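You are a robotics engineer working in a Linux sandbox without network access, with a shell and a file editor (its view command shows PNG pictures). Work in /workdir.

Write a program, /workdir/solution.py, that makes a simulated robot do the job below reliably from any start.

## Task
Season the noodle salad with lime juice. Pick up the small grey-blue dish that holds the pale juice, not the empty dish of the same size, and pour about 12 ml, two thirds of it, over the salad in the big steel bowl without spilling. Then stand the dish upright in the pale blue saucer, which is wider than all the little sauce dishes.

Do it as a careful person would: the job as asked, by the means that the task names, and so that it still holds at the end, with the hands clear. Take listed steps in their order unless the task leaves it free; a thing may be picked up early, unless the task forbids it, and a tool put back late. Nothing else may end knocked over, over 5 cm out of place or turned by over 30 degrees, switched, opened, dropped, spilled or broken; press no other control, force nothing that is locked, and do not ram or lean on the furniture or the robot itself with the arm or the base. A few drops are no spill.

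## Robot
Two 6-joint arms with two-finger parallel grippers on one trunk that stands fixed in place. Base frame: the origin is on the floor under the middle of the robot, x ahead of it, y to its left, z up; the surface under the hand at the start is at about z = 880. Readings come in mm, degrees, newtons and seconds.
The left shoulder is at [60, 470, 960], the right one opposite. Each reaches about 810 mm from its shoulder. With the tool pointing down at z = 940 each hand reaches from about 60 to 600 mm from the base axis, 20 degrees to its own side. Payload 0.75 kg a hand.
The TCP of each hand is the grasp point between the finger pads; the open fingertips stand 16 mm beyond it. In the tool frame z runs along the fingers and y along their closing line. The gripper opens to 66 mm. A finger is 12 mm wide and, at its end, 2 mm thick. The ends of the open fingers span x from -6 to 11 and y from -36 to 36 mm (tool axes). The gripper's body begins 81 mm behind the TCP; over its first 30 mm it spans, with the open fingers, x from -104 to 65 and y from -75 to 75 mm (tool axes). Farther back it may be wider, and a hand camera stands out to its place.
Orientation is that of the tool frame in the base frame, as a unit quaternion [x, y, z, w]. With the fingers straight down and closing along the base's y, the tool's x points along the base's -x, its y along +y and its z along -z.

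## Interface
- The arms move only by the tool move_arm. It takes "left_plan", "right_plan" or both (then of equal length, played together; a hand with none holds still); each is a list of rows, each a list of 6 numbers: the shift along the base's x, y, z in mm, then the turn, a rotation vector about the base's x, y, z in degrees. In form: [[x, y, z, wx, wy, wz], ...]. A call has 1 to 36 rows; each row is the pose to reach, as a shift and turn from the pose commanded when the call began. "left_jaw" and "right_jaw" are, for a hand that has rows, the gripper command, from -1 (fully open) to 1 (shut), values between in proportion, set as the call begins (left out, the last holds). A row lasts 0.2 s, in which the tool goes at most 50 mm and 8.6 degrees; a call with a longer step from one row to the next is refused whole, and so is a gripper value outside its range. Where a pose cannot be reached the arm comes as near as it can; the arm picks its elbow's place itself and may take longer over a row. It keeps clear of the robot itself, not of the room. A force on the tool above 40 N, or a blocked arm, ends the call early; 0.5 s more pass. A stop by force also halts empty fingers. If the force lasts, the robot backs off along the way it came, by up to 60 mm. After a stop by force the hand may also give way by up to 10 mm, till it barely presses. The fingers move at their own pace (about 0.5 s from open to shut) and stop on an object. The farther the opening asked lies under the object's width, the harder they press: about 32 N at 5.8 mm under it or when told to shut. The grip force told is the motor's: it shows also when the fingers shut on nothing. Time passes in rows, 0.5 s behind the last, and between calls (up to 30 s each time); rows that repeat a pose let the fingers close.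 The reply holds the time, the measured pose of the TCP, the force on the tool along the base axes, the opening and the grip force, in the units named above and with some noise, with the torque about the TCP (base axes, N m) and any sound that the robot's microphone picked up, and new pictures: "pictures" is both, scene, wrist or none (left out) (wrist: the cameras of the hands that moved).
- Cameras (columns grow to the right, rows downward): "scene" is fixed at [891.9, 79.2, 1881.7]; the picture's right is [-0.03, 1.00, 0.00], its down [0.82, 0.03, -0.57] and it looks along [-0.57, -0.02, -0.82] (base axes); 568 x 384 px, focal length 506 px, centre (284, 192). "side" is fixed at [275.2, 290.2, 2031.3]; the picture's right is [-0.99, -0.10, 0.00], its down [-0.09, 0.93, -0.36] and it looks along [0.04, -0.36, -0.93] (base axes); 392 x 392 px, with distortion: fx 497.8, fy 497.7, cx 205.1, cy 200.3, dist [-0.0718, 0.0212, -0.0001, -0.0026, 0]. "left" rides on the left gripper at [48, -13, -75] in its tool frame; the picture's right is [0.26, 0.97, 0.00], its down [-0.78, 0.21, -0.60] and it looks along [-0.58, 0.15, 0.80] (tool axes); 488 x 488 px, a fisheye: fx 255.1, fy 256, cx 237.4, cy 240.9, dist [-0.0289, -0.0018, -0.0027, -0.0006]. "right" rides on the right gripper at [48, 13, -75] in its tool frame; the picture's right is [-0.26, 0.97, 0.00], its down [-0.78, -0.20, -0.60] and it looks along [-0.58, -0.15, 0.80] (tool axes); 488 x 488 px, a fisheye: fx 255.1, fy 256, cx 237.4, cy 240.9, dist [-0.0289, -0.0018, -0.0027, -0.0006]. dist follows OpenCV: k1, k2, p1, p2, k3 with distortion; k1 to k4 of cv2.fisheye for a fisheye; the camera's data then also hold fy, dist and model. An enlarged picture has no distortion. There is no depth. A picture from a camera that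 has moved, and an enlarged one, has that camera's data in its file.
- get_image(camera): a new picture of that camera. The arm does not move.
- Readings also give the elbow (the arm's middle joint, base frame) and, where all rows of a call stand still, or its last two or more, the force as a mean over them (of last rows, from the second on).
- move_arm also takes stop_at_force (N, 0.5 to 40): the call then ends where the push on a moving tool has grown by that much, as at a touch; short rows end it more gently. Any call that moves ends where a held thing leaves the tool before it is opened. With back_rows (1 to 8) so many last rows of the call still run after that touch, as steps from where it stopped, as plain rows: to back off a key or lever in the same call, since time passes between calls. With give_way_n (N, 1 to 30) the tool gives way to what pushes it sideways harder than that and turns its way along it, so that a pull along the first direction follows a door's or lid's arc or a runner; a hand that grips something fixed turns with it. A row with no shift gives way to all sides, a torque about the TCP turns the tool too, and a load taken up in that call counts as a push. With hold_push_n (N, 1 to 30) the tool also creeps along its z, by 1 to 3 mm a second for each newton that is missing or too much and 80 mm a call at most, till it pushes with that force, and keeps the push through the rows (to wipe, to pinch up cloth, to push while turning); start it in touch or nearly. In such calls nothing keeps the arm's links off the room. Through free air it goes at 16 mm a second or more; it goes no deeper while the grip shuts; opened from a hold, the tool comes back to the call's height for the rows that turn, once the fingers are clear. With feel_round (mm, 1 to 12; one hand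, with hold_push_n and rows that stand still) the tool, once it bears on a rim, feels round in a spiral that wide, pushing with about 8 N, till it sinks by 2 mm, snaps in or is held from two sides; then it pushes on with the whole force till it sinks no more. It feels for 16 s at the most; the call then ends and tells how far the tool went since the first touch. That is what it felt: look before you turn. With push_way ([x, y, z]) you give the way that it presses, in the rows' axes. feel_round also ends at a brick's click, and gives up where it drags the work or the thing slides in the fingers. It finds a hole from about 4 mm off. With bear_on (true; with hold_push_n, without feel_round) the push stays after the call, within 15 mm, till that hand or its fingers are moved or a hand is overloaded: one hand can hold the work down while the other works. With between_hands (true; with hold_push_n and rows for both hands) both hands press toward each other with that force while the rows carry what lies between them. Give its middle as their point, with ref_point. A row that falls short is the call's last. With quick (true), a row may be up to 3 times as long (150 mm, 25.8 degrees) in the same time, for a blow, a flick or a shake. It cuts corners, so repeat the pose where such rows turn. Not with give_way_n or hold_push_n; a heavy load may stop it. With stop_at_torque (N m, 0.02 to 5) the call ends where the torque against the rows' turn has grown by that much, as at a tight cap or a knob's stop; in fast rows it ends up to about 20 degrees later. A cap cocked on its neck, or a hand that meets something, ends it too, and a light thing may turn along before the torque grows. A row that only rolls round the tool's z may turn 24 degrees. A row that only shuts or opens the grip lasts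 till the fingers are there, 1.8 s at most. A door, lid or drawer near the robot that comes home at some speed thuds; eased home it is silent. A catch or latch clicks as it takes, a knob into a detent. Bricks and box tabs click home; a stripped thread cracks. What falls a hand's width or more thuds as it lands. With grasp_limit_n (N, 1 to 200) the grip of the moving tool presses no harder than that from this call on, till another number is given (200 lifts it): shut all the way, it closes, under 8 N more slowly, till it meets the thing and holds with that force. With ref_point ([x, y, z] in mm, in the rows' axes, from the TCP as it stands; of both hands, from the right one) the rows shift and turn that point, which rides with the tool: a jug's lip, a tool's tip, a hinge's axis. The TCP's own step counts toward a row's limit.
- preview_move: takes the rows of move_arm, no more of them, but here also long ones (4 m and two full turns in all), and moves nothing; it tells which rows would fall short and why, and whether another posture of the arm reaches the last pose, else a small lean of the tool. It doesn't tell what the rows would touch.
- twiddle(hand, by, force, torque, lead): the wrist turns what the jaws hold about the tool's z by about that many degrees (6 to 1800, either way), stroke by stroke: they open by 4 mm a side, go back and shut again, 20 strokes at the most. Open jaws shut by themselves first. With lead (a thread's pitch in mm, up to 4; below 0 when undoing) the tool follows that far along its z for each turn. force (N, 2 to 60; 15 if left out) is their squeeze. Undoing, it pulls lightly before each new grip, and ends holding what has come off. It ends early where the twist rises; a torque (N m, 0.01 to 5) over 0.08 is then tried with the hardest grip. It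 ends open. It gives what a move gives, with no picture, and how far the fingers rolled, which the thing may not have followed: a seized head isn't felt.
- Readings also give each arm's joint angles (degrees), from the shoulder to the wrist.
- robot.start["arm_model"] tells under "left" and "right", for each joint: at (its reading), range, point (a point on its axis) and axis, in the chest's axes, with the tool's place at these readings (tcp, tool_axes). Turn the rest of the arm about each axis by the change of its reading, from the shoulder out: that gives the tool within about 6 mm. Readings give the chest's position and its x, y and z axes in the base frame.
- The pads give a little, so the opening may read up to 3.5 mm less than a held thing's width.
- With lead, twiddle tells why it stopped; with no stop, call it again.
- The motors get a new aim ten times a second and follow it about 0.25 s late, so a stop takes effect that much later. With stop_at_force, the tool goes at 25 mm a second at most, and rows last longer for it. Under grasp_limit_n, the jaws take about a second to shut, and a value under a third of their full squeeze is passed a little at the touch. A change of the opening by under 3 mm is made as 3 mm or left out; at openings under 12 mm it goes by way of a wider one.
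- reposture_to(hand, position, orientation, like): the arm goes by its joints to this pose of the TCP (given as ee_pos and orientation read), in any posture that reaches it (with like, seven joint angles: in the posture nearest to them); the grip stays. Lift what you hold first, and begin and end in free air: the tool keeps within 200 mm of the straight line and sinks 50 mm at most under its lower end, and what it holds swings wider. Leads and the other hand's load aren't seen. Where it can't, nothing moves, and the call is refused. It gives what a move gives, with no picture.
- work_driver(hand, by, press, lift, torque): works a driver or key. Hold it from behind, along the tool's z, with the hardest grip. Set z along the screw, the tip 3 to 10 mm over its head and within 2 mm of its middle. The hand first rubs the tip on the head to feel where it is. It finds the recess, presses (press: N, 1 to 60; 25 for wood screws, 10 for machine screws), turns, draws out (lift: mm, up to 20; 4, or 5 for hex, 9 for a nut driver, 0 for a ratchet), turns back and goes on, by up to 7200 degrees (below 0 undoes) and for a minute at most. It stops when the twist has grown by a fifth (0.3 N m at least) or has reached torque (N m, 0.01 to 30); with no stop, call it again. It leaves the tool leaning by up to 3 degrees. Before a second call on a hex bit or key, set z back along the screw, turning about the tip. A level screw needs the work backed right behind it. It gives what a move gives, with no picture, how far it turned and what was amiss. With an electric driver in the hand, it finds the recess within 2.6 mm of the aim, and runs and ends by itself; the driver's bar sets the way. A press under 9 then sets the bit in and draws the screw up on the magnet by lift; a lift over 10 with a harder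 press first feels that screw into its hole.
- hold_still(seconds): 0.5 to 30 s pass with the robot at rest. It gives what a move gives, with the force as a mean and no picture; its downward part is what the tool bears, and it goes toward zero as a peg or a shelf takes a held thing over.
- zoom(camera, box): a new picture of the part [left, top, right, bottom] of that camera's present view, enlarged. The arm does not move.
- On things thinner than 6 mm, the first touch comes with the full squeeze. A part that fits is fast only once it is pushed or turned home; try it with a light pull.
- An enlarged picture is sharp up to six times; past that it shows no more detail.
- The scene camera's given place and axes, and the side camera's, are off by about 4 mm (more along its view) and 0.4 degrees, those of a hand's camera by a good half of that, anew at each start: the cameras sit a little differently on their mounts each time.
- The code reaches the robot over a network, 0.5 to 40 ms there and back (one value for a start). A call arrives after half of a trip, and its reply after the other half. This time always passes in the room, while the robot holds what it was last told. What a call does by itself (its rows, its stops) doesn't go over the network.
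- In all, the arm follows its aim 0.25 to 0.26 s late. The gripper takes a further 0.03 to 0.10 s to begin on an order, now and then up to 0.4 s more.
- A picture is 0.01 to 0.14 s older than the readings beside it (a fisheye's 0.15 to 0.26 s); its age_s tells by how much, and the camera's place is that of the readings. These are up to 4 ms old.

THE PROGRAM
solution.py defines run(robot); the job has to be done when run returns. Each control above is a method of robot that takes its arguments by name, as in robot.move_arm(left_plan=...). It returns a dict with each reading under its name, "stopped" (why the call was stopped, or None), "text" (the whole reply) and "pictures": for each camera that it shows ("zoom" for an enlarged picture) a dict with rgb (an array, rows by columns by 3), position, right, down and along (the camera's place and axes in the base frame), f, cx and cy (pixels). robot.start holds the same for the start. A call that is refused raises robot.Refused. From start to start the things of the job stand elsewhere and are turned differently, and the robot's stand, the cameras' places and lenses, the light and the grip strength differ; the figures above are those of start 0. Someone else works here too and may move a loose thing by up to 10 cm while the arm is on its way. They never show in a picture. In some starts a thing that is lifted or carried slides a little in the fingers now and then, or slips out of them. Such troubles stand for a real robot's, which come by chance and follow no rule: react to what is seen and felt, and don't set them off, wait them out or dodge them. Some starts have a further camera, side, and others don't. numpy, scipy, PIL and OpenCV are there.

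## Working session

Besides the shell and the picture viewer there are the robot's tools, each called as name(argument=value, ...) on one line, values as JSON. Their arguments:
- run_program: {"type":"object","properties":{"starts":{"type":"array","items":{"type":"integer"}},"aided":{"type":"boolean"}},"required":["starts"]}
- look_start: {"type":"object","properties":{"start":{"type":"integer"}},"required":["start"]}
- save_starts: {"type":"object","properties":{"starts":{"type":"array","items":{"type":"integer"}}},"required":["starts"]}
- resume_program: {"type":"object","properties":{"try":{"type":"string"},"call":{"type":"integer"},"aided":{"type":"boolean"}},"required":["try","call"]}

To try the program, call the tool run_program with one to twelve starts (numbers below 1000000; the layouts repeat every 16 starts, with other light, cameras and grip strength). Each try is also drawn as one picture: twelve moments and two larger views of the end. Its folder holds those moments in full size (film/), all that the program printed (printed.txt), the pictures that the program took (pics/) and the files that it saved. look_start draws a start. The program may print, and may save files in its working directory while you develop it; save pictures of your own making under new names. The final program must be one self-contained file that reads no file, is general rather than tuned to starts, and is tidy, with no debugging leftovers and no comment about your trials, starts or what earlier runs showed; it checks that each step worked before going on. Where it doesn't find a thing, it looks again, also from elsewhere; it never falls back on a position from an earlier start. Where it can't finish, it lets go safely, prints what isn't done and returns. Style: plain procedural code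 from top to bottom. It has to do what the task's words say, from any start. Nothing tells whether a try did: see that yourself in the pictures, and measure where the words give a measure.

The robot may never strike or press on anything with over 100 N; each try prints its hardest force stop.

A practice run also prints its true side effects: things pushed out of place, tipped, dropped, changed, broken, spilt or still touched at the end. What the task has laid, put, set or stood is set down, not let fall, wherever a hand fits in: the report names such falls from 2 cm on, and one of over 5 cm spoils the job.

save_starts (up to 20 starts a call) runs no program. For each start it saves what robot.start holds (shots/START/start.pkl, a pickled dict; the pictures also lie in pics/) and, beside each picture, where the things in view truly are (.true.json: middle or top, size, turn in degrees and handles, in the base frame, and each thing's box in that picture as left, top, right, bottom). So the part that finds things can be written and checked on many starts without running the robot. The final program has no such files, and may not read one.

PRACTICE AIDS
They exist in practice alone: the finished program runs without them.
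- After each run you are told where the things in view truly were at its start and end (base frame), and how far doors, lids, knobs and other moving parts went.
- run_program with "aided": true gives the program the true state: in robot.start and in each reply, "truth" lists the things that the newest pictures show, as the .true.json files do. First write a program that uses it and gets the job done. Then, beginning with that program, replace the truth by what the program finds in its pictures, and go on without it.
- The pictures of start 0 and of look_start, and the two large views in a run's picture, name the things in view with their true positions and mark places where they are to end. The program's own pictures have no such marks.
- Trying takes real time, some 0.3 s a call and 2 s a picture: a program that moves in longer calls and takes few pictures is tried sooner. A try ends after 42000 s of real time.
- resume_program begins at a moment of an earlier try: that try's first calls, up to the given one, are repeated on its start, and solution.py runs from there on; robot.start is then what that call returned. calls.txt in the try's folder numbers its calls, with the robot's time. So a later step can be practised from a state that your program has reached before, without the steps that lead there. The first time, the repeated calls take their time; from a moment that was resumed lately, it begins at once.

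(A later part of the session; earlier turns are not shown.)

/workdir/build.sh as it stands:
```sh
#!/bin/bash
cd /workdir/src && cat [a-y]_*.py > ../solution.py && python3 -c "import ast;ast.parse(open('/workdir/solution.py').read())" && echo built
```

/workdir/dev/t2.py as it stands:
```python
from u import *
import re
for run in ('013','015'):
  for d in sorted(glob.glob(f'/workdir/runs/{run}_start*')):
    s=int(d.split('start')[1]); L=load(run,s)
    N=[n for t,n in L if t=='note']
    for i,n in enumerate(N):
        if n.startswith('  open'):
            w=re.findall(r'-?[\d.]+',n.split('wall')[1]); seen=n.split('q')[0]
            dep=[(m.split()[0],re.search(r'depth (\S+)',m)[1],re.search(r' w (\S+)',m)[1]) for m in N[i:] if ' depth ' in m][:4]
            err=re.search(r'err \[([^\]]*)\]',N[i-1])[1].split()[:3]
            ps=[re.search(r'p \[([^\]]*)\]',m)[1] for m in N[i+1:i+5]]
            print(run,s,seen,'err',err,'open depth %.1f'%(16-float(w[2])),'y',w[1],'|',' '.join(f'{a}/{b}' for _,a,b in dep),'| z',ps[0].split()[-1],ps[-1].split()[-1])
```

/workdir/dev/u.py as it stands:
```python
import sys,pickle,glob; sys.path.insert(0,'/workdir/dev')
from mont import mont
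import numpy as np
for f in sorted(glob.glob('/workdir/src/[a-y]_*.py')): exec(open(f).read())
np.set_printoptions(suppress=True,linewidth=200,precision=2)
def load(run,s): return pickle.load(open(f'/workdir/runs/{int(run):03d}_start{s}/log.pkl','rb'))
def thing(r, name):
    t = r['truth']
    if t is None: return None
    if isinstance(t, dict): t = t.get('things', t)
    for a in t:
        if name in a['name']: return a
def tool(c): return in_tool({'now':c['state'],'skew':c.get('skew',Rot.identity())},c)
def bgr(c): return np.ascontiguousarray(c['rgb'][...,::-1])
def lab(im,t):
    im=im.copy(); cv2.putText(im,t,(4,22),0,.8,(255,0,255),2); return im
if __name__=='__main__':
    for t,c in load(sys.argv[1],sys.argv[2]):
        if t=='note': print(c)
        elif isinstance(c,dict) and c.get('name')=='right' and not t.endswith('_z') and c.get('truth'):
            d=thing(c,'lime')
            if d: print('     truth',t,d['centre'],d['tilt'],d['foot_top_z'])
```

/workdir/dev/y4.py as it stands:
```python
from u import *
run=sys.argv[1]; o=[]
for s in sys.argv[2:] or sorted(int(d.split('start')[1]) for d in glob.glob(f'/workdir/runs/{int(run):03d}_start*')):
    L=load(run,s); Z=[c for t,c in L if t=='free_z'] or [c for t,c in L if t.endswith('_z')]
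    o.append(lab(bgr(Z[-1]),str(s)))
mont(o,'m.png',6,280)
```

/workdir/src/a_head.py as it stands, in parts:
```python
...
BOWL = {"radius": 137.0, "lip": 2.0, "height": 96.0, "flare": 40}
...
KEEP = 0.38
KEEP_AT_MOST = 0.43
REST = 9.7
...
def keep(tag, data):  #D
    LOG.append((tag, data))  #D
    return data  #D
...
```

run_program(starts=[17,29,35,11,33,45,51,27], aided=true)

```text
start 17: the program ran to its end; ended at 109 s after 94 calls; force stops 0; side effects: none; picture: runs/016_start17/film.png
truly, at the start (base frame, mm): grey-blue dish of lime juice middle [329.0, -220.0, 893.0], turned -17.0 degrees; big steel salad bowl middle [360.0, 170.0, 929.0], turned -90.0 degrees; saucer top [555.0, -119.0, 884.0], turned -90.0 degrees; slice of tomato middle [357.0, 242.0, 915.0], turned -88.0 degrees; slice of tomato middle [350.0, 234.0, 919.0], turned -88.0 degrees; strip of chilli middle [391.0, 238.0, 917.0], turned -85.0 degrees; pinch of chopped herbs middle [352.0, 237.0, 903.0], turned -90.0 degrees; strip of chilli middle [347.0, 219.0, 916.0], turned -74.0 degrees; strip of chilli middle [397.0, 233.0, 916.0], turned -82.0 degrees; strip of chilli middle [381.0, 224.0, 919.0], turned -81.0 degrees; pinch of chopped herbs middle [314.0, 227.0, 910.0], turned -89.0 degrees; slice of tomato middle [388.0, 228.0, 911.0], turned -93.0 degrees; slice of tomato middle [355.0, 215.0, 910.0], turned -90.0 degrees; slice of tomato middle [307.0, 92.0, 926.0], turned -90.0 degrees; strip of chilli middle [389.0, 215.0, 917.0], turned -97.0 degrees; strip of chilli middle [356.0, 208.0, 914.0], turned -92.0 degrees
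truly, at the end (base frame, mm): grey-blue dish of lime juice middle [555.0, -120.0, 898.0], turned -69.0 degrees; big steel salad bowl middle [360.0, 170.0, 929.0], turned -90.0 degrees; saucer top [555.0, -119.0, 884.0], turned -90.0 degrees; pale blue saucer middle [555.0, -119.0, 891.0], turned -90.0 degrees; strip of chilli middle [683.0, -118.0, 896.0], turned -88.0 degrees; lilac dish of chilli strips middle [684.0, -128.0, 890.0], turned -90.0 degrees; strip of chilli middle [690.0, -121.0, 895.0], turned -89.0 degrees; half onion middle [634.0, -15.0, 895.0], turned -90.0 degrees; strip of chilli middle [707.0, -133.0, 901.0], turned -90.0 degrees; strip of chilli middle [707.0, -137.0, 899.0], turned -91.0 degrees; crumb of minced pork middle [379.0, 88.0, 914.0], turned -64.0 degrees; strip of chilli middle [377.0, 89.0, 912.0], turned -12.0 degrees; half onion middle [626.0, 76.0, 895.0], turned -90.0 degrees; crumb of minced pork middle [366.0, 90.0, 910.0], turned -92.0 degrees; crumb of minced pork middle [358.0, 87.0, 910.0], turned -4.0 degrees; top drawer middle [439.0, -15.0, 764.0], slid to 0.0 (shut 0.0, open 475.0)
truly, parts that move: top drawer slides from 0 (shut) to 475 (open) mm: 0 at the start, 0 to 0 on the way, 0 at the end

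start 29: the program ran to its end; ended at 113 s after 97 calls; force stops 0; side effects: none; picture: runs/016_start29/film.png
truly, at the start (base frame, mm): grey-blue dish of lime juice middle [432.0, -116.0, 893.0], turned 44.0 degrees; big steel salad bowl middle [360.0, 120.0, 929.0], turned -90.0 degrees; saucer top [555.0, -169.0, 884.0], turned -90.0 degrees; slice of tomato middle [307.0, 42.0, 926.0], turned -90.0 degrees; strip of chilli middle [285.0, 74.0, 918.0], turned -78.0 degrees; slice of tomato middle [313.0, 68.0, 914.0], turned -92.0 degrees; strip of chilli middle [369.0, 41.0, 909.0], turned -73.0 degrees; pinch of chopped herbs middle [328.0, 57.0, 903.0], turned -90.0 degrees; slice of tomato middle [335.0, 79.0, 917.0], turned -91.0 degrees; pinch of chopped herbs middle [366.0, 54.0, 903.0], turned -90.0 degrees; pinch of chopped herbs middle [304.0, 76.0, 903.0], turned -90.0 degrees; pinch of chopped herbs middle [345.0, 80.0, 903.0], turned -91.0 degrees; strip of chilli middle [370.0, 86.0, 913.0], turned -83.0 degrees; slice of tomato middle [285.0, 124.0, 921.0], turned -80.0 degrees; pinch of chopped herbs middle [283.0, 110.0, 917.0], turned -88.0 degrees; pinch of chopped herbs middle [402.0, 62.0, 903.0], turned -90.0 degrees
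truly, at the end (base frame, mm): grey-blue dish of lime juice middle [556.0, -168.0, 898.0], turned -30.0 degrees; big steel salad bowl middle [360.0, 120.0, 929.0], turned -90.0 degrees; saucer top [554.0, -170.0, 884.0], turned -90.0 degrees; pale blue saucer middle [554.0, -170.0, 891.0], turned -90.0 degrees; strip of chilli middle [683.0, -168.0, 896.0], turned -88.0 degrees; half onion middle [634.0, -65.0, 895.0], turned -90.0 degrees; lilac dish of chilli strips middle [684.0, -178.0, 890.0], turned -90.0 degrees; strip of chilli middle [690.0, -171.0, 895.0], turned -89.0 degrees; strip of chilli middle [707.0, -183.0, 901.0], turned -90.0 degrees; strip of chilli middle [707.0, -187.0, 899.0], turned -91.0 degrees; half onion middle [626.0, 26.0, 895.0], turned -90.0 degrees; crumb of minced pork middle [371.0, 40.0, 912.0], turned -66.0 degrees; strip of chilli middle [367.0, 46.0, 910.0], turned -74.0 degrees; red cutting mat middle [630.0, 36.0, 881.0], turned -92.0 degrees; pinch of chopped herbs middle [402.0, 61.0, 903.0], turned -91.0 degrees; pinch of chopped herbs middle [398.0, 70.0, 918.0], turned 134.0 degrees

start 35: the program ran to its end; ended at 110 s after 94 calls; force stops 0; side effects: none; picture: runs/016_start35/film.png
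truly, at the start (base frame, mm): grey-blue dish of lime juice middle [419.0, -222.0, 893.0], turned 57.0 degrees; big steel salad bowl middle [360.0, 20.0, 929.0], turned -90.0 degrees; saucer top [555.0, -269.0, 884.0], turned -90.0 degrees; slice of tomato middle [307.0, -58.0, 926.0], turned -90.0 degrees; strip of chilli middle [369.0, -59.0, 909.0], turned -73.0 degrees; slice of tomato middle [313.0, -32.0, 914.0], turned -92.0 degrees; strip of chilli middle [285.0, -26.0, 918.0], turned -78.0 degrees; pinch of chopped herbs middle [328.0, -43.0, 903.0], turned -90.0 degrees; pinch of chopped herbs middle [366.0, -46.0, 903.0], turned -90.0 degrees; slice of tomato middle [335.0, -21.0, 917.0], turned -91.0 degrees; pinch of chopped herbs middle [304.0, -24.0, 903.0], turned -90.0 degrees; pinch of chopped herbs middle [345.0, -20.0, 903.0], turned -91.0 degrees; pinch of chopped herbs middle [402.0, -38.0, 903.0], turned -90.0 degrees; strip of chilli middle [370.0, -14.0, 913.0], turned -83.0 degrees; pale blue saucer middle [555.0, -269.0, 891.0], turned -90.0 degrees; strip of chilli middle [391.0, -6.0, 922.0], turned -90.0 degrees
truly, at the end (base frame, mm): grey-blue dish of lime juice middle [555.0, -272.0, 898.0], turned -19.0 degrees; big steel salad bowl middle [360.0, 20.0, 929.0], turned -90.0 degrees; saucer top [555.0, -269.0, 884.0], turned -90.0 degrees; pale blue saucer middle [555.0, -269.0, 891.0], turned -90.0 degrees; half onion middle [634.0, -165.0, 895.0], turned -90.0 degrees; strip of chilli middle [683.0, -268.0, 896.0], turned -88.0 degrees; lilac dish of chilli strips middle [684.0, -278.0, 890.0], turned -90.0 degrees; strip of chilli middle [690.0, -271.0, 895.0], turned -89.0 degrees; strip of chilli middle [707.0, -283.0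, 901.0], turned -90.0 degrees; strip of chilli middle [707.0, -287.0, 899.0], turned -91.0 degrees; strip of chilli middle [372.0, -61.0, 911.0], turned -65.0 degrees; crumb of minced pork middle [372.0, -55.0, 911.0], turned -98.0 degrees; pinch of chopped herbs middle [405.0, -45.0, 913.0], turned -107.0 degrees; half onion middle [626.0, -74.0, 895.0], turned -90.0 degrees; strip of chilli middle [358.0, -51.0, 909.0], turned 13.0 degrees; pinch of chopped herbs middle [369.0, -46.0, 903.0], turned -88.0 degrees

start 11: the program ran to its end; ended at 155 s after 130 calls; force stops 0; side effects: none; picture: runs/016_start11/film.png
truly, at the start (base frame, mm): grey-blue dish of lime juice middle [482.0, -290.0, 893.0], turned 88.0 degrees; big steel salad bowl middle [410.0, 20.0, 929.0], turned -90.0 degrees; saucer top [605.0, -269.0, 884.0], turned -90.0 degrees; slice of tomato middle [357.0, -58.0, 926.0], turned -90.0 degrees; crumb of minced pork middle [422.0, -62.0, 914.0], turned -87.0 degrees; strip of chilli middle [419.0, -59.0, 909.0], turned -73.0 degrees; strip of chilli middle [335.0, -26.0, 918.0], turned -78.0 degrees; slice of tomato middle [363.0, -32.0, 914.0], turned -92.0 degrees; pinch of chopped herbs middle [378.0, -43.0, 903.0], turned -90.0 degrees; slice of tomato middle [385.0, -21.0, 917.0], turned -91.0 degrees; pinch of chopped herbs middle [416.0, -46.0, 903.0], turned -90.0 degrees; pinch of chopped herbs middle [354.0, -24.0, 903.0], turned -90.0 degrees; pinch of chopped herbs middle [395.0, -20.0, 903.0], turned -91.0 degrees; strip of chilli middle [420.0, -14.0, 913.0], turned -83.0 degrees; pinch of chopped herbs middle [452.0, -38.0, 903.0], turned -90.0 degrees; strip of chilli middle [441.0, -6.0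, 922.0], turned -90.0 degrees
truly, at the end (base frame, mm): grey-blue dish of lime juice middle [609.0, -269.0, 898.0], turned 10.0 degrees; big steel salad bowl middle [410.0, 20.0, 929.0], turned -90.0 degrees; saucer top [606.0, -269.0, 884.0], turned -90.0 degrees; pale blue saucer middle [606.0, -269.0, 891.0], turned -90.0 degrees; half onion middle [684.0, -165.0, 895.0], turned -90.0 degrees; strip of chilli middle [733.0, -268.0, 896.0], turned -88.0 degrees; lilac dish of chilli strips middle [734.0, -278.0, 890.0], turned -90.0 degrees; strip of chilli middle [740.0, -271.0, 895.0], turned -89.0 degrees; strip of chilli middle [757.0, -283.0, 901.0], turned -90.0 degrees; strip of chilli middle [757.0, -287.0, 899.0], turned -91.0 degrees; strip of chilli middle [418.0, -60.0, 911.0], turned -78.0 degrees; crumb of minced pork middle [422.0, -55.0, 912.0], turned -100.0 degrees; half onion middle [676.0, -74.0, 895.0], turned -90.0 degrees; crumb of minced pork middle [431.0, -45.0, 912.0], turned -93.0 degrees; pinch of chopped herbs middle [454.0, -40.0, 904.0], turned -90.0 degrees; pinch of chopped herbs middle [418.0, -49.0, 904.0], turned -92.0 degrees

start 33: the program ran to its end; ended at 116 s after 94 calls; force stops 0; side effects: none; picture: runs/016_start33/film.png
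truly, at the start (base frame, mm): grey-blue dish of lime juice middle [329.0, -220.0, 893.0], turned -17.0 degrees; big steel salad bowl middle [360.0, 170.0, 929.0], turned -90.0 degrees; saucer top [555.0, -119.0, 884.0], turned -90.0 degrees; slice of tomato middle [307.0, 92.0, 926.0], turned -90.0 degrees; slice of tomato middle [357.0, 242.0, 915.0], turned -88.0 degrees; slice of tomato middle [350.0, 234.0, 919.0], turned -88.0 degrees; strip of chilli middle [391.0, 238.0, 917.0], turned -85.0 degrees; pinch of chopped herbs middle [352.0, 237.0, 903.0], turned -90.0 degrees; strip of chilli middle [347.0, 219.0, 916.0], turned -74.0 degrees; strip of chilli middle [397.0, 233.0, 916.0], turned -82.0 degrees; crumb of minced pork middle [372.0, 88.0, 914.0], turned -87.0 degrees; strip of chilli middle [381.0, 224.0, 919.0], turned -81.0 degrees; pinch of chopped herbs middle [314.0, 227.0, 910.0], turned -89.0 degrees; crumb of minced pork middle [361.0, 93.0, 911.0], turned -86.0 degrees; crumb of minced pork middle [352.0, 96.0, 910.0], turned -90.0 degrees; strip of chilli middle [369.0, 91.0, 909.0], turned -73.0 degrees
truly, at the end (base frame, mm): grey-blue dish of lime juice middle [556.0, -120.0, 898.0], turned -68.0 degrees; big steel salad bowl middle [360.0, 170.0, 929.0], turned -90.0 degrees; saucer top [555.0, -120.0, 884.0], turned -90.0 degrees; pale blue saucer middle [555.0, -120.0, 891.0], turned -90.0 degrees; strip of chilli middle [683.0, -118.0, 896.0], turned -88.0 degrees; lilac dish of chilli strips middle [684.0, -128.0, 890.0], turned -90.0 degrees; strip of chilli middle [690.0, -121.0, 895.0], turned -89.0 degrees; half onion middle [634.0, -15.0, 895.0], turned -90.0 degrees; strip of chilli middle [707.0, -133.0, 901.0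], turned -90.0 degrees; strip of chilli middle [707.0, -137.0, 899.0], turned -91.0 degrees; crumb of minced pork middle [389.0, 94.0, 912.0], turned -138.0 degrees; half onion middle [626.0, 76.0, 895.0], turned -90.0 degrees; pinch of chopped herbs middle [411.0, 106.0, 914.0], turned -89.0 degrees; crumb of minced pork middle [371.0, 91.0, 907.0], turned -180.0 degrees; pinch of chopped herbs middle [369.0, 97.0, 915.0], turned 72.0 degrees; strip of chilli middle [356.0, 90.0, 911.0], turned -79.0 degrees

start 45: the program ran to its end; ended at 112 s after 98 calls; force stops 0; side effects: none; picture: runs/016_start45/film.png
truly, at the start (base frame, mm): grey-blue dish of lime juice middle [432.0, -116.0, 893.0], turned 44.0 degrees; big steel salad bowl middle [360.0, 120.0, 929.0], turned -90.0 degrees; saucer top [555.0, -169.0, 884.0], turned -90.0 degrees; slice of tomato middle [307.0, 42.0, 926.0], turned -90.0 degrees; crumb of minced pork middle [372.0, 38.0, 914.0], turned -87.0 degrees; strip of chilli middle [369.0, 41.0, 909.0], turned -73.0 degrees; slice of tomato middle [313.0, 68.0, 914.0], turned -92.0 degrees; strip of chilli middle [285.0, 74.0, 918.0], turned -78.0 degrees; pinch of chopped herbs middle [328.0, 57.0, 903.0], turned -90.0 degrees; pinch of chopped herbs middle [366.0, 54.0, 903.0], turned -90.0 degrees; slice of tomato middle [335.0, 79.0, 917.0], turned -91.0 degrees; slice of tomato middle [357.0, 192.0, 915.0], turned -88.0 degrees; slice of tomato middle [350.0, 184.0, 919.0], turned -88.0 degrees; pinch of chopped herbs middle [304.0, 76.0, 903.0], turned -90.0 degrees; pale blue saucer middle [555.0, -169.0, 891.0], turned -90.0 degrees; strip of chilli middle [391.0, 188.0, 917.0], turned -85.0 degrees
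truly, at the end (base frame, mm): grey-blue dish of lime juice middle [553.0, -169.0, 898.0], turned -26.0 degrees; big steel salad bowl middle [360.0, 120.0, 929.0], turned -90.0 degrees; saucer top [555.0, -169.0, 884.0], turned -90.0 degrees; pale blue saucer middle [555.0, -169.0, 891.0], turned -90.0 degrees; strip of chilli middle [683.0, -168.0, 896.0], turned -88.0 degrees; lilac dish of chilli strips middle [684.0, -178.0, 890.0], turned -90.0 degrees; half onion middle [634.0, -65.0, 895.0], turned -90.0 degrees; strip of chilli middle [690.0, -171.0, 895.0], turned -89.0 degrees; strip of chilli middle [707.0, -183.0, 901.0], turned -90.0 degrees; strip of chilli middle [707.0, -187.0, 899.0], turned -91.0 degrees; half onion middle [626.0, 26.0, 895.0], turned -90.0 degrees; crumb of minced pork middle [373.0, 41.0, 911.0], turned -82.0 degrees; strip of chilli middle [373.0, 47.0, 912.0], turned -23.0 degrees; red cutting mat middle [630.0, 36.0, 881.0], turned -92.0 degrees; pinch of chopped herbs middle [402.0, 61.0, 903.0], turned -90.0 degrees; pinch of chopped herbs middle [367.0, 54.0, 903.0], turned -89.0 degrees

start 51: the program ran to its end; ended at 110 s after 94 calls; force stops 0; side effects: none; picture: runs/016_start51/film.png
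truly, at the start (base frame, mm): grey-blue dish of lime juice middle [419.0, -222.0, 893.0], turned 57.0 degrees; big steel salad bowl middle [360.0, 20.0, 929.0], turned -90.0 degrees; saucer top [555.0, -269.0, 884.0], turned -90.0 degrees; slice of tomato middle [307.0, -58.0, 926.0], turned -90.0 degrees; strip of chilli middle [285.0, -26.0, 918.0], turned -78.0 degrees; slice of tomato middle [313.0, -32.0, 914.0], turned -92.0 degrees; pinch of chopped herbs middle [328.0, -43.0, 903.0], turned -90.0 degrees; slice of tomato middle [335.0, -21.0, 917.0], turned -91.0 degrees; pinch of chopped herbs middle [366.0, -46.0, 903.0], turned -90.0 degrees; pinch of chopped herbs middle [304.0, -24.0, 903.0], turned -90.0 degrees; pinch of chopped herbs middle [345.0, -20.0, 903.0], turned -91.0 degrees; strip of chilli middle [370.0, -14.0, 913.0], turned -83.0 degrees; strip of chilli middle [391.0, -6.0, 922.0], turned -90.0 degrees; slice of tomato middle [285.0, 24.0, 921.0], turned -80.0 degrees; pinch of chopped herbs middle [402.0, -38.0, 903.0], turned -90.0 degrees; pinch of chopped herbs middle [283.0, 10.0, 917.0], turned -88.0 degrees
truly, at the end (base frame, mm): grey-blue dish of lime juice middle [556.0, -271.0, 898.0], turned -15.0 degrees; big steel salad bowl middle [360.0, 20.0, 929.0], turned -90.0 degrees; saucer top [554.0, -270.0, 884.0], turned -90.0 degrees; pale blue saucer middle [554.0, -270.0, 891.0], turned -90.0 degrees; half onion middle [634.0, -165.0, 895.0], turned -90.0 degrees; strip of chilli middle [683.0, -268.0, 896.0], turned -88.0 degrees; lilac dish of chilli strips middle [684.0, -278.0, 890.0], turned -90.0 degrees; strip of chilli middle [690.0, -271.0, 895.0], turned -89.0 degrees; strip of chilli middle [707.0,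 -283.0, 901.0], turned -90.0 degrees; strip of chilli middle [707.0, -287.0, 899.0], turned -91.0 degrees; crumb of minced pork middle [371.0, -62.0, 914.0], turned -70.0 degrees; strip of chilli middle [370.0, -58.0, 910.0], turned -70.0 degrees; half onion middle [626.0, -74.0, 895.0], turned -90.0 degrees; pinch of chopped herbs middle [405.0, -41.0, 905.0], turned -95.0 degrees; pinch of chopped herbs middle [368.0, -47.0, 903.0], turned -90.0 degrees; red cutting mat middle [630.0, -64.0, 881.0], turned -92.0 degrees

start 27: the program ran to its end; ended at 117 s after 98 calls; force stops 0; side effects: none; picture: runs/016_start27/film.png
truly, at the start (base frame, mm): grey-blue dish of lime juice middle [482.0, -290.0, 893.0], turned 88.0 degrees; big steel salad bowl middle [410.0, 20.0, 929.0], turned -90.0 degrees; saucer top [605.0, -269.0, 884.0], turned -90.0 degrees; slice of tomato middle [357.0, -58.0, 926.0], turned -90.0 degrees; crumb of minced pork middle [422.0, -62.0, 914.0], turned -87.0 degrees; strip of chilli middle [335.0, -26.0, 918.0], turned -78.0 degrees; slice of tomato middle [363.0, -32.0, 914.0], turned -92.0 degrees; strip of chilli middle [419.0, -59.0, 909.0], turned -73.0 degrees; pinch of chopped herbs middle [378.0, -43.0, 903.0], turned -90.0 degrees; slice of tomato middle [385.0, -21.0, 917.0], turned -91.0 degrees; pinch of chopped herbs middle [416.0, -46.0, 903.0], turned -90.0 degrees; pinch of chopped herbs middle [354.0, -24.0, 903.0], turned -90.0 degrees; pinch of chopped herbs middle [395.0, -20.0, 903.0], turned -91.0 degrees; strip of chilli middle [420.0, -14.0, 913.0], turned -83.0 degrees; pinch of chopped herbs middle [452.0, -38.0, 903.0], turned -90.0 degrees; pinch of chopped herbs middle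 [333.0, 10.0, 917.0], turned -88.0 degrees
truly, at the end (base frame, mm): grey-blue dish of lime juice middle [603.0, -272.0, 898.0], turned 11.0 degrees; big steel salad bowl middle [410.0, 20.0, 929.0], turned -90.0 degrees; saucer top [603.0, -270.0, 884.0], turned -90.0 degrees; pale blue saucer middle [603.0, -270.0, 891.0], turned -90.0 degrees; half onion middle [684.0, -165.0, 895.0], turned -90.0 degrees; strip of chilli middle [733.0, -268.0, 896.0], turned -88.0 degrees; lilac dish of chilli strips middle [734.0, -278.0, 890.0], turned -90.0 degrees; strip of chilli middle [740.0, -271.0, 895.0], turned -89.0 degrees; strip of chilli middle [757.0, -283.0, 901.0], turned -90.0 degrees; strip of chilli middle [757.0, -287.0, 899.0], turned -91.0 degrees; crumb of minced pork middle [419.0, -59.0, 911.0], turned -78.0 degrees; half onion middle [676.0, -74.0, 895.0], turned -90.0 degrees; strip of chilli middle [425.0, -48.0, 910.0], turned -49.0 degrees; pinch of chopped herbs middle [455.0, -39.0, 904.0], turned -89.0 degrees; pinch of chopped herbs middle [419.0, -47.0, 903.0], turned -89.0 degrees; red cutting mat middle [680.0, -64.0, 881.0], turned -92.0 degrees
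```

```bash
cd /workdir/dev; python3 s.py 016 | sed 's/| END.*| END/| END/' | cut -c1-260; sed -i "s/for run in ('013','015'):/for run in sys.argv[1:]:/" t1.py t2.py; python3 t2.py 016 | cut -c1-170; python3 t1.py 016; python3 y4.py 016
```

```text
== 016/11 
  depth sh22 in15 sh20 in19 16 ti14 le14 pr14 do13 11
  tilt 1/1 12/12 19/19 26/25 30/30 33/33 2/2 | minq 0.47 | locs 10
   ! the dish slid in the fingers | LEFT [8. 8.7 8. ] of 21.3 at 1.1 | END [3.4 0.2 9.4] tilt 1.7 q 0.82 juice [7.563, 0.035] of 21.3
== 016/17 
  depth sh20 in18 16 ti16 le11 pr8 do8
  tilt 0/1 12/12 18/19 26/26 29/30 33/33 1/1 | minq 0.53 | locs 7
   LEFT [7.9 7.9 7.9] of 21.3 at 1.6 | END [ 0.3 -0. 9.1] tilt 1.9 q 0.81 juice [7.122, 0.032] of 21.3
== 016/27 
  depth sh21 in20 ti19 le19 pr15 do15
  tilt 0/0 12/12 19/19 25/26 29/30 33/33 2/3 | minq 0.42 | locs 7
   LEFT [7.5 7.5 7.4] of 21.3 at 1.5 | END [ 0.4 -1.2 9.2] tilt 2.0 q 0.76 juice [7.079, 0.033] of 21.3
== 016/29 
  depth sh20 in20 ti20 le20 pr20 do18
  tilt 1/1 12/11 19/19 25/25 29/30 33/33 2/2 | minq 0.41 | locs 7
   LEFT [7.9 7.7 7.9] of 20.9 at 1.0 | END [1.8 2.3 9. ] tilt 2.0 q 0.79 juice [7.232, 0.037] of 20.9
== 016/33 
  depth sh22 in19 21 17 ti18 15 le15 pr13 do13 9
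  tilt 1/1 12/12 18/19 26/27 29/31 33/34 2/1 | minq 0.34 | locs 7
   LEFT [9.3 9.1 9.1] of 21.3 at 0.7 | END [1.6 0.6 9.1] tilt 2.1 q 0.90 juice [7.205, 0.036] of 21.3
== 016/35 
  depth sh21 in20 18 ti18 le17 pr11 do7
  tilt 1/0 12/12 19/19 26/26 30/30 33/33 1/1 | minq 0.43 | locs 7
   LEFT [6.7 6.8 6.8] of 21.3 at 0.7 | END [ 0.2 -3. 9.3] tilt 2.0 q 0.78 juice [7.226, 0.033] of 21.3
== 016/45 
  depth sh18 in18 15 ti17 le16 pr7 do7
  tilt 1/0 12/11 18/18 25/25 29/30 32/32 34/34 2/1 | minq 0.43 | locs 7
   LEFT [7.6 7.4 7.4] of 21.3 at 0.2 | END [-1.6 0.7 9.3] tilt 1.9 q 0.78 juice [7.105, 0.032] of 21.3
== 016/51 
  depth sh20 in19 16 ti16 le15 pr14 do16
  tilt 0/1 12/12 19/19 26/26 30/30 33/33 1/1 | minq 0.48 | locs 7
   LEFT [9. 8.9 9. ] of 21.3 at 0.4 | END [ 1.9 -0.4 9.4] tilt 1.6 q 0.77 juice [7.922, 0.037] of 21.3
016 11   open [-0.   0.  -0.8]  err ['0.3', '-0.5', '-2.7'] open depth 19.5 y -0.2 | 22.2/3.0 14.8/2.6 19.6/3.0 18.7/3.0 | z 901.1 901.0
016 11   open [ 0.1  0.3 -0.3]  err ['-1.6', '0.5', '0.4'] open depth 17.4 y -2.4 | 19.6/3.0 18.7/3.0 16.4/3.0 15.3/3.0 | z 903.0 903.0
016 17   open [ 0.3  0.4 -0.4]  err ['-0.8', '-0.', '-0.5'] open depth 17.8 y -1. | 19.8/3.0 18.3/3.0 18.2/3.0 15.9/2.9 | z 903.2 903.4
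016 27   open [ 0.3  0.2 -0.2]  err ['-1.1', '-0.5', '-1.1'] open depth 18.5 y -0.8 | 21.3/3.1 19.8/3.0 18.4/3.0 18.2/3.0 | z 901.4 901.3
016 29   open [ 0.1  0.  -0. ]  err ['-1.', '0.6', '-2.4'] open depth 20.6 y -1.4 | 20.4/3.0 20.3/3.0 19.8/3.0 19.9/3.0 | z 905.2 905.5
016 33   open [ 0.8 -0.1 -0.1]  err ['-1.9', '0.1', '-0.8'] open depth 18.6 y -1.1 | 21.7/3.3 18.9/3.1 20.7/3.1 17.2/3.1 | z 902.7 903.2
016 35   open [0.8 0.8 0. ]  err ['-0.9', '0.', '-0.4'] open depth 18.1 y -1. | 20.9/2.9 19.8/2.8 18.2/2.8 17.8/2.8 | z 897.9 897.8
016 45   open [ 0.1  0.2 -0.2]  err ['-1.5', '0.1', '0.'] open depth 17.8 y -2. | 18.4/2.8 18.2/2.8 16.7/2.8 15.2/2.8 | z 906.9 906.8
016 51   open [1.1 0.6 0.2]  err ['-0.5', '0.1', '-0.5'] open depth 18.4 y -1. | 20.5/3.0 18.7/3.0 15.9/2.9 14.9/2.9 | z 898.0 897.9
016 11 12:+0.1,+0.5 19:-0.3,+0.2 25:+0.7,+1.1 30:-0.4,+0.2 33:-0.1,+0.3
016 17 12:-0.5,-0.4 19:-0.7,-0.6 26:-0.5,-0.5 30:-1.0,-0.9 33:-0.4,-0.4
016 27 12:+0.2,+0.3 19:-0.3,+0.1 26:-0.8,+0.2 30:-0.7,+0.4 33:+0.1,+0.8
016 29 11:+0.7,+0.9 19:+0.2,+0.4 25:-0.2,+0.6 30:-0.8,+0.3 33:-0.1,+0.7
016 33 12:-0.1,+0.2 19:-0.8,-0.0 27:-1.4,-0.8 31:-2.3,-1.8 34:-0.6,-0.3
016 35 12:+0.0,+0.0 19:+0.3,+0.3 26:-0.2,+0.2 30:-0.1,+0.5 33:-0.2,+0.6
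016 45 11:+0.6,+1.4 18:-0.2,+0.6 25:+0.1,+1.1 30:-0.8,+0.3 32:+0.1,+1.1 34:-0.4,+0.8
016 51 12:+0.4,+0.6 19:-0.4,-0.1 26:-0.4,-0.4 30:+0.1,-0.0 33:-0.1,+0.3
fit -0.45 0.57 2.3
first 0.17 0.68 1.8
prev -0.44 0.61 2.5
avg fit/prev -0.45 0.58 2.4
avg fit/first -0.14 0.6 2.1
```

View /workdir/dev/m.png

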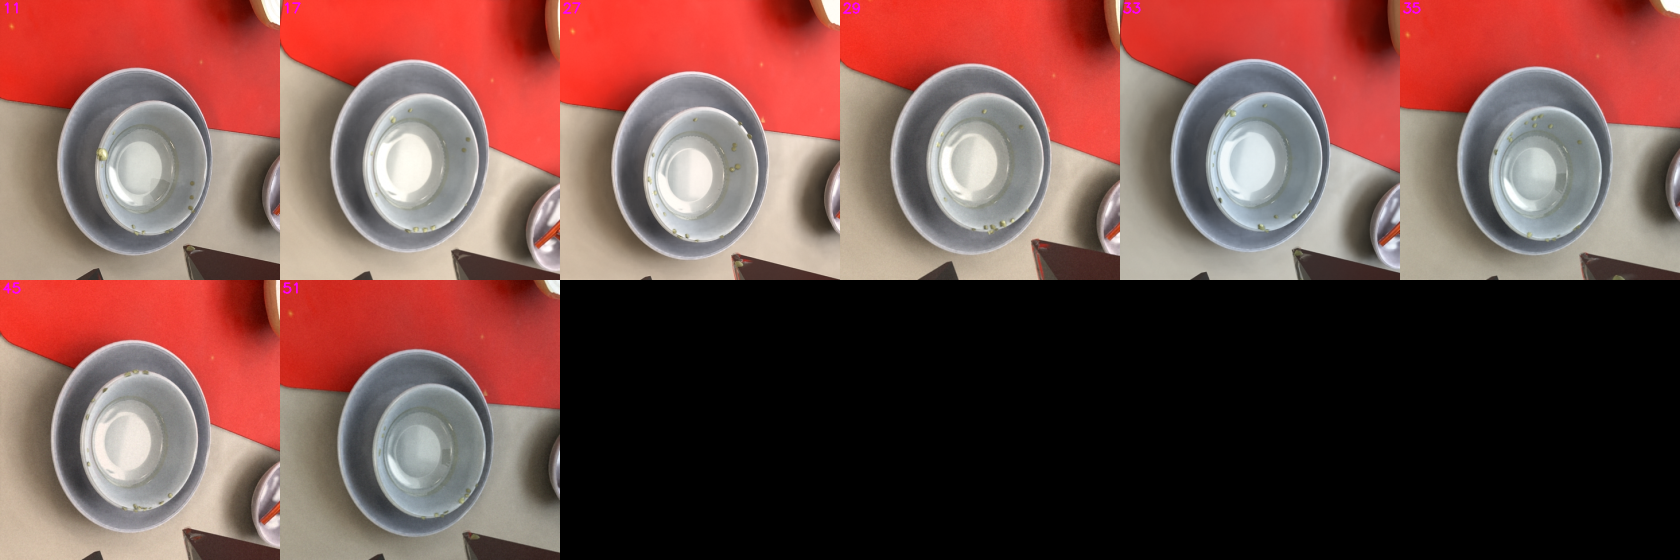

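```bash
cd /workdir && sed -i 's/KEEP_AT_MOST = 0.43/KEEP_AT_MOST = 0.46/' src/a_head.py && cat > src/z_x6.py <<'EOF'


# test: pretend things were moved
_sight, _locate = sightings, locate
T = {"n": {}, "rng": None}
def shove(arm):
    if T["rng"] is None:
        T["rng"] = np.random.default_rng(int(abs(arm["robot"].start["right_ee_pos"][0]) * 10))
        T["mode"] = int(T["rng"].integers(1000))
    a = T["rng"].uniform(0, 2 * np.pi)
    return 95 * np.array([np.cos(a), np.sin(a), 0])
def sightings(arm, cams, shape):
    out = _sight(arm, cams, shape)
    if cams is arm["overview"] and out:
        out = [out[0] + shove(arm)] + out[1:]
        keep("note", f"  ! shoved {shape['radius']} {out[0].round()}")
    return out
def locate(arm, shape, guess):
    out = _locate(arm, shape, guess)
    if out is not None and shape is not BOWL:
        n = T["n"][shape["radius"]] = T["n"].get(shape["radius"], 0) + 1
        if n == 1 + T["mode"] % 2:
            out = out + 0.8 * shove(arm)
            keep("note", f"  ! late shove {shape['radius']} n {n} {out.round()}")
    return out
EOF
./build.sh && cat src/z_x6.py >> solution.py
```

```text
built
```

run_program(starts=[52,54,56,58,60,62], aided=true)

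```text
start 52: the program ran to its end; ended at 136 s after 115 calls; force stops 0; side effects: none; picture: runs/017_start52/film.png
truly, at the start (base frame, mm): grey-blue dish of lime juice middle [351.0, -346.0, 893.0], turned 131.0 degrees; big steel salad bowl middle [360.0, 20.0, 929.0], turned -90.0 degrees; saucer top [555.0, -269.0, 884.0], turned -90.0 degrees; slice of tomato middle [307.0, -58.0, 926.0], turned -90.0 degrees; strip of chilli middle [369.0, -59.0, 909.0], turned -73.0 degrees; slice of tomato middle [313.0, -32.0, 914.0], turned -92.0 degrees; strip of chilli middle [285.0, -26.0, 918.0], turned -78.0 degrees; pinch of chopped herbs middle [328.0, -43.0, 903.0], turned -90.0 degrees; pinch of chopped herbs middle [366.0, -46.0, 903.0], turned -90.0 degrees; slice of tomato middle [335.0, -21.0, 917.0], turned -91.0 degrees; pinch of chopped herbs middle [304.0, -24.0, 903.0], turned -90.0 degrees; pale blue saucer middle [555.0, -269.0, 891.0], turned -90.0 degrees; pinch of chopped herbs middle [402.0, -38.0, 903.0], turned -90.0 degrees; pinch of chopped herbs middle [345.0, -20.0, 903.0], turned -91.0 degrees; strip of chilli middle [370.0, -14.0, 913.0], turned -83.0 degrees; crumb of minced pork middle [289.0, -3.0, 910.0], turned -89.0 degrees
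truly, at the end (base frame, mm): grey-blue dish of lime juice middle [558.0, -271.0, 898.0], turned 55.0 degrees; big steel salad bowl middle [360.0, 20.0, 929.0], turned -90.0 degrees; saucer top [555.0, -269.0, 884.0], turned -90.0 degrees; pale blue saucer middle [555.0, -269.0, 891.0], turned -90.0 degrees; half onion middle [634.0, -165.0, 895.0], turned -90.0 degrees; strip of chilli middle [683.0, -268.0, 896.0], turned -88.0 degrees; lilac dish of chilli strips middle [684.0, -278.0, 890.0], turned -90.0 degrees; strip of chilli middle [690.0, -271.0, 895.0], turned -89.0 degrees; strip of chilli middle [707.0, -283.0, 901.0], turned -90.0 degrees; strip of chilli middle [707.0, -287.0, 899.0], turned -91.0 degrees; crumb of minced pork middle [374.0, -59.0, 911.0], turned -86.0 degrees; half onion middle [626.0, -74.0, 895.0], turned -90.0 degrees; strip of chilli middle [367.0, -54.0, 909.0], turned -62.0 degrees; crumb of minced pork middle [363.0, -51.0, 910.0], turned -105.0 degrees; top drawer middle [439.0, -165.0, 764.0], slid to 0.0 (shut 0.0, open 475.0); pinch of chopped herbs middle [404.0, -37.0, 903.0], turned -89.0 degrees
truly, parts that move: top drawer slides from 0 (shut) to 475 (open) mm: 0 at the start, 0 to 0 on the way, 0 at the end

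start 54: the program ran to its end; ended at 189 s after 154 calls; force stops 0; side effects: none; picture: runs/017_start54/film.png
truly, at the start (base frame, mm): grey-blue dish of lime juice middle [321.0, -335.0, 893.0], turned -172.0 degrees; big steel salad bowl middle [360.0, 20.0, 929.0], turned -90.0 degrees; saucer top [555.0, -269.0, 884.0], turned -90.0 degrees; slice of tomato middle [307.0, -58.0, 926.0], turned -90.0 degrees; crumb of minced pork middle [372.0, -62.0, 914.0], turned -87.0 degrees; crumb of minced pork middle [361.0, -57.0, 911.0], turned -86.0 degrees; strip of chilli middle [369.0, -59.0, 909.0], turned -73.0 degrees; crumb of minced pork middle [352.0, -54.0, 910.0], turned -90.0 degrees; slice of tomato middle [313.0, -32.0, 914.0], turned -92.0 degrees; strip of chilli middle [285.0, -26.0, 918.0], turned -78.0 degrees; pinch of chopped herbs middle [328.0, -43.0, 903.0], turned -90.0 degrees; crumb of minced pork middle [382.0, -43.0, 911.0], turned -90.0 degrees; pinch of chopped herbs middle [366.0, -46.0, 903.0], turned -90.0 degrees; slice of tomato middle [335.0, -21.0, 917.0], turned -91.0 degrees; pinch of chopped herbs middle [304.0, -24.0, 903.0], turned -90.0 degrees; pinch of chopped herbs middle [402.0, -38.0, 903.0], turned -90.0 degrees
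truly, at the end (base frame, mm): grey-blue dish of lime juice middle [554.0, -270.0, 898.0], turned 140.0 degrees; big steel salad bowl middle [360.0, 20.0, 929.0], turned -90.0 degrees; saucer top [553.0, -271.0, 884.0], turned -90.0 degrees; pale blue saucer middle [553.0, -271.0, 891.0], turned -90.0 degrees; half onion middle [634.0, -165.0, 895.0], turned -90.0 degrees; strip of chilli middle [683.0, -268.0, 896.0], turned -88.0 degrees; lilac dish of chilli strips middle [684.0, -277.0, 890.0], turned -90.0 degrees; strip of chilli middle [690.0, -270.0, 895.0], turned -89.0 degrees; strip of chilli middle [707.0, -283.0, 901.0], turned -90.0 degrees; strip of chilli middle [707.0, -287.0, 899.0], turned -91.0 degrees; pinch of chopped herbs middle [406.0, -48.0, 916.0], turned -56.0 degrees; crumb of minced pork middle [378.0, -59.0, 910.0], turned 119.0 degrees; half onion middle [626.0, -74.0, 895.0], turned -90.0 degrees; strip of chilli middle [361.0, -63.0, 912.0], turned -80.0 degrees; crumb of minced pork middle [367.0, -60.0, 910.0], turned 160.0 degrees; crumb of minced pork middle [374.0, -51.0, 911.0], turned 102.0 degrees
truly, parts that move: top drawer slides from 0 (shut) to 475 (open) mm: 0 at the start, 0 to 0 on the way, 0 at the end

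start 56: the program ran to its end; ended at 145 s after 127 calls; force stops 0; side effects: none; picture: runs/017_start56/film.png
truly, at the start (base frame, mm): grey-blue dish of lime juice middle [394.0, -148.0, 893.0], turned 19.0 degrees; big steel salad bowl middle [360.0, 70.0, 929.0], turned -90.0 degrees; saucer top [555.0, -219.0, 884.0], turned -90.0 degrees; slice of tomato middle [307.0, -8.0, 926.0], turned -90.0 degrees; crumb of minced pork middle [372.0, -12.0, 914.0], turned -87.0 degrees; strip of chilli middle [369.0, -9.0, 909.0], turned -73.0 degrees; slice of tomato middle [313.0, 18.0, 914.0], turned -92.0 degrees; strip of chilli middle [285.0, 24.0, 918.0], turned -78.0 degrees; pinch of chopped herbs middle [328.0, 7.0, 903.0], turned -90.0 degrees; pinch of chopped herbs middle [366.0, 4.0, 903.0], turned -90.0 degrees; slice of tomato middle [335.0, 29.0, 917.0], turned -91.0 degrees; pinch of chopped herbs middle [304.0, 26.0, 903.0], turned -90.0 degrees; pinch of chopped herbs middle [345.0, 30.0, 903.0], turned -91.0 degrees; crumb of minced pork middle [289.0, 47.0, 910.0], turned -89.0 degrees; strip of chilli middle [370.0, 36.0, 913.0], turned -83.0 degrees; pinch of chopped herbs middle [402.0, 12.0, 903.0], turned -90.0 degrees
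truly, at the end (base frame, mm): grey-blue dish of lime juice middle [553.0, -221.0, 898.0], turned -33.0 degrees; big steel salad bowl middle [360.0, 70.0, 929.0], turned -90.0 degrees; saucer top [553.0, -221.0, 884.0], turned -91.0 degrees; pale blue saucer middle [553.0, -221.0, 891.0], turned -91.0 degrees; strip of chilli middle [683.0, -218.0, 896.0], turned -88.0 degrees; half onion middle [634.0, -115.0, 895.0], turned -90.0 degrees; lilac dish of chilli strips middle [684.0, -228.0, 890.0], turned -90.0 degrees; strip of chilli middle [690.0, -221.0, 895.0], turned -89.0 degrees; strip of chilli middle [707.0, -233.0, 901.0], turned -90.0 degrees; strip of chilli middle [707.0, -237.0, 899.0], turned -91.0 degrees; half onion middle [626.0, -24.0, 895.0], turned -90.0 degrees; strip of chilli middle [375.0, -3.0, 907.0], turned 71.0 degrees; crumb of minced pork middle [373.0, -6.0, 903.0], turned 97.0 degrees; crumb of minced pork middle [389.0, 10.0, 911.0], turned -113.0 degrees; red cutting mat middle [630.0, -14.0, 881.0], turned -92.0 degrees; pinch of chopped herbs middle [406.0, 12.0, 903.0], turned -89.0 degrees

start 58: the program ran to its end; ended at 143 s after 124 calls; force stops 0; side effects: none; picture: runs/017_start58/film.png
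truly, at the start (base frame, mm): grey-blue dish of lime juice middle [286.0, -82.0, 893.0], turned 154.0 degrees; big steel salad bowl middle [360.0, 120.0, 929.0], turned -90.0 degrees; saucer top [555.0, -169.0, 884.0], turned -90.0 degrees; slice of tomato middle [307.0, 42.0, 926.0], turned -90.0 degrees; crumb of minced pork middle [372.0, 38.0, 914.0], turned -87.0 degrees; strip of chilli middle [285.0, 74.0, 918.0], turned -78.0 degrees; crumb of minced pork middle [361.0, 43.0, 911.0], turned -86.0 degrees; crumb of minced pork middle [352.0, 46.0, 910.0], turned -90.0 degrees; slice of tomato middle [313.0, 68.0, 914.0], turned -92.0 degrees; strip of chilli middle [369.0, 41.0, 909.0], turned -73.0 degrees; pinch of chopped herbs middle [328.0, 57.0, 903.0], turned -90.0 degrees; slice of tomato middle [335.0, 79.0, 917.0], turned -91.0 degrees; pinch of chopped herbs middle [366.0, 54.0, 903.0], turned -90.0 degrees; crumb of minced pork middle [382.0, 57.0, 911.0], turned -90.0 degrees; pinch of chopped herbs middle [304.0, 76.0, 903.0], turned -90.0 degrees; pinch of chopped herbs middle [345.0, 80.0, 903.0], turned -91.0 degrees
truly, at the end (base frame, mm): grey-blue dish of lime juice middle [552.0, -172.0, 898.0], turned 101.0 degrees; big steel salad bowl middle [360.0, 120.0, 929.0], turned -90.0 degrees; saucer top [552.0, -172.0, 884.0], turned -91.0 degrees; pale blue saucer middle [552.0, -172.0, 891.0], turned -91.0 degrees; pinch of chopped herbs middle [592.0, -75.0, 887.0], turned 107.0 degrees; strip of chilli middle [683.0, -168.0, 896.0], turned -88.0 degrees; lilac dish of chilli strips middle [684.0, -177.0, 890.0], turned -90.0 degrees; half onion middle [634.0, -65.0, 895.0], turned -90.0 degrees; strip of chilli middle [690.0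, -170.0, 895.0], turned -89.0 degrees; strip of chilli middle [707.0, -183.0, 901.0], turned -90.0 degrees; strip of chilli middle [707.0, -187.0, 899.0], turned -91.0 degrees; half onion middle [626.0, 26.0, 895.0], turned -90.0 degrees; crumb of minced pork middle [369.0, 40.0, 910.0], turned 105.0 degrees; crumb of minced pork middle [394.0, 54.0, 911.0], turned -109.0 degrees; top drawer middle [439.0, -65.0, 764.0], slid to 0.0 (shut 0.0, open 475.0); red cutting mat middle [630.0, 36.0, 881.0], turned -92.0 degrees
truly, parts that move: top drawer slides from 0 (shut) to 475 (open) mm: 0 at the start, 0 to 0 on the way, 0 at the end

start 60: the program ran to its end; ended at 142 s after 124 calls; force stops 0; side effects: none; picture: runs/017_start60/film.png
truly, at the start (base frame, mm): grey-blue dish of lime juice middle [464.0, -142.0, 893.0], turned 178.0 degrees; big steel salad bowl middle [410.0, 70.0, 929.0], turned -90.0 degrees; saucer top [605.0, -219.0, 884.0], turned -90.0 degrees; slice of tomato middle [357.0, -8.0, 926.0], turned -90.0 degrees; strip of chilli middle [335.0, 24.0, 918.0], turned -78.0 degrees; slice of tomato middle [363.0, 18.0, 914.0], turned -92.0 degrees; crumb of minced pork middle [411.0, -8.0, 911.0], turned -86.0 degrees; crumb of minced pork middle [422.0, -12.0, 914.0], turned -87.0 degrees; strip of chilli middle [419.0, -9.0, 909.0], turned -73.0 degrees; pinch of chopped herbs middle [378.0, 7.0, 903.0], turned -90.0 degrees; slice of tomato middle [385.0, 29.0, 917.0], turned -91.0 degrees; pinch of chopped herbs middle [354.0, 26.0, 903.0], turned -90.0 degrees; pinch of chopped herbs middle [416.0, 4.0, 903.0], turned -90.0 degrees; pinch of chopped herbs middle [395.0, 30.0, 903.0], turned -91.0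 degrees; slice of tomato middle [335.0, 74.0, 921.0], turned -80.0 degrees; strip of chilli middle [420.0, 36.0, 913.0], turned -83.0 degrees
truly, at the end (base frame, mm): grey-blue dish of lime juice middle [606.0, -220.0, 898.0], turned 84.0 degrees; big steel salad bowl middle [410.0, 70.0, 929.0], turned -90.0 degrees; saucer top [604.0, -221.0, 884.0], turned -90.0 degrees; pale blue saucer middle [604.0, -221.0, 891.0], turned -90.0 degrees; strip of chilli middle [733.0, -218.0, 896.0], turned -88.0 degrees; half onion middle [684.0, -115.0, 895.0], turned -90.0 degrees; lilac dish of chilli strips middle [734.0, -228.0, 890.0], turned -90.0 degrees; strip of chilli middle [740.0, -221.0, 895.0], turned -89.0 degrees; strip of chilli middle [757.0, -233.0, 901.0], turned -90.0 degrees; strip of chilli middle [757.0, -237.0, 899.0], turned -91.0 degrees; half onion middle [676.0, -24.0, 895.0], turned -90.0 degrees; crumb of minced pork middle [422.0, -9.0, 911.0], turned -77.0 degrees; strip of chilli middle [418.0, -2.0, 911.0], turned -54.0 degrees; pinch of chopped herbs middle [455.0, 10.0, 908.0], turned -101.0 degrees; red cutting mat middle [680.0, -14.0, 881.0], turned -92.0 degrees; crumb of minced pork middle [409.0, -1.0, 910.0], turned -91.0 degrees

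start 62: the program ran to its end; ended at 154 s after 131 calls; force stops 0; side effects: none; picture: runs/017_start62/film.png
truly, at the start (base frame, mm): grey-blue dish of lime juice middle [405.0, -246.0, 893.0], turned -94.0 degrees; big steel salad bowl middle [410.0, 70.0, 929.0], turned -90.0 degrees; saucer top [605.0, -219.0, 884.0], turned -90.0 degrees; slice of tomato middle [357.0, -8.0, 926.0], turned -90.0 degrees; strip of chilli middle [335.0, 24.0, 918.0], turned -78.0 degrees; slice of tomato middle [363.0, 18.0, 914.0], turned -92.0 degrees; strip of chilli middle [419.0, -9.0, 909.0], turned -73.0 degrees; pinch of chopped herbs middle [378.0, 7.0, 903.0], turned -90.0 degrees; slice of tomato middle [385.0, 29.0, 917.0], turned -91.0 degrees; pinch of chopped herbs middle [416.0, 4.0, 903.0], turned -90.0 degrees; pinch of chopped herbs middle [354.0, 26.0, 903.0], turned -90.0 degrees; pinch of chopped herbs middle [395.0, 30.0, 903.0], turned -91.0 degrees; strip of chilli middle [420.0, 36.0, 913.0], turned -83.0 degrees; slice of tomato middle [335.0, 74.0, 921.0], turned -80.0 degrees; pinch of chopped herbs middle [333.0, 60.0, 917.0], turned -88.0 degrees; forkful of glass noodles with pork middle [372.0, 30.0, 892.0], turned -90.0 degrees
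truly, at the end (base frame, mm): grey-blue dish of lime juice middle [606.0, -221.0, 898.0], turned -172.0 degrees; big steel salad bowl middle [410.0, 70.0, 929.0], turned -90.0 degrees; saucer top [603.0, -221.0, 884.0], turned -92.0 degrees; pale blue saucer middle [603.0, -221.0, 891.0], turned -92.0 degrees; strip of chilli middle [733.0, -218.0, 896.0], turned -88.0 degrees; half onion middle [684.0, -115.0, 895.0], turned -90.0 degrees; lilac dish of chilli strips middle [734.0, -227.0, 890.0], turned -90.0 degrees; strip of chilli middle [740.0, -220.0, 895.0], turned -89.0 degrees; strip of chilli middle [757.0, -233.0, 901.0], turned -90.0 degrees; strip of chilli middle [757.0, -237.0, 899.0], turned -91.0 degrees; half onion middle [676.0, -24.0, 895.0], turned -90.0 degrees; crumb of minced pork middle [422.0, -10.0, 912.0], turned -73.0 degrees; strip of chilli middle [417.0, -4.0, 910.0], turned -62.0 degrees; crumb of minced pork middle [428.0, 4.0, 911.0], turned 124.0 degrees; red cutting mat middle [680.0, -14.0, 881.0], turned -92.0 degrees; pinch of chopped herbs middle [454.0, 12.0, 903.0], turned -89.0 degrees
```

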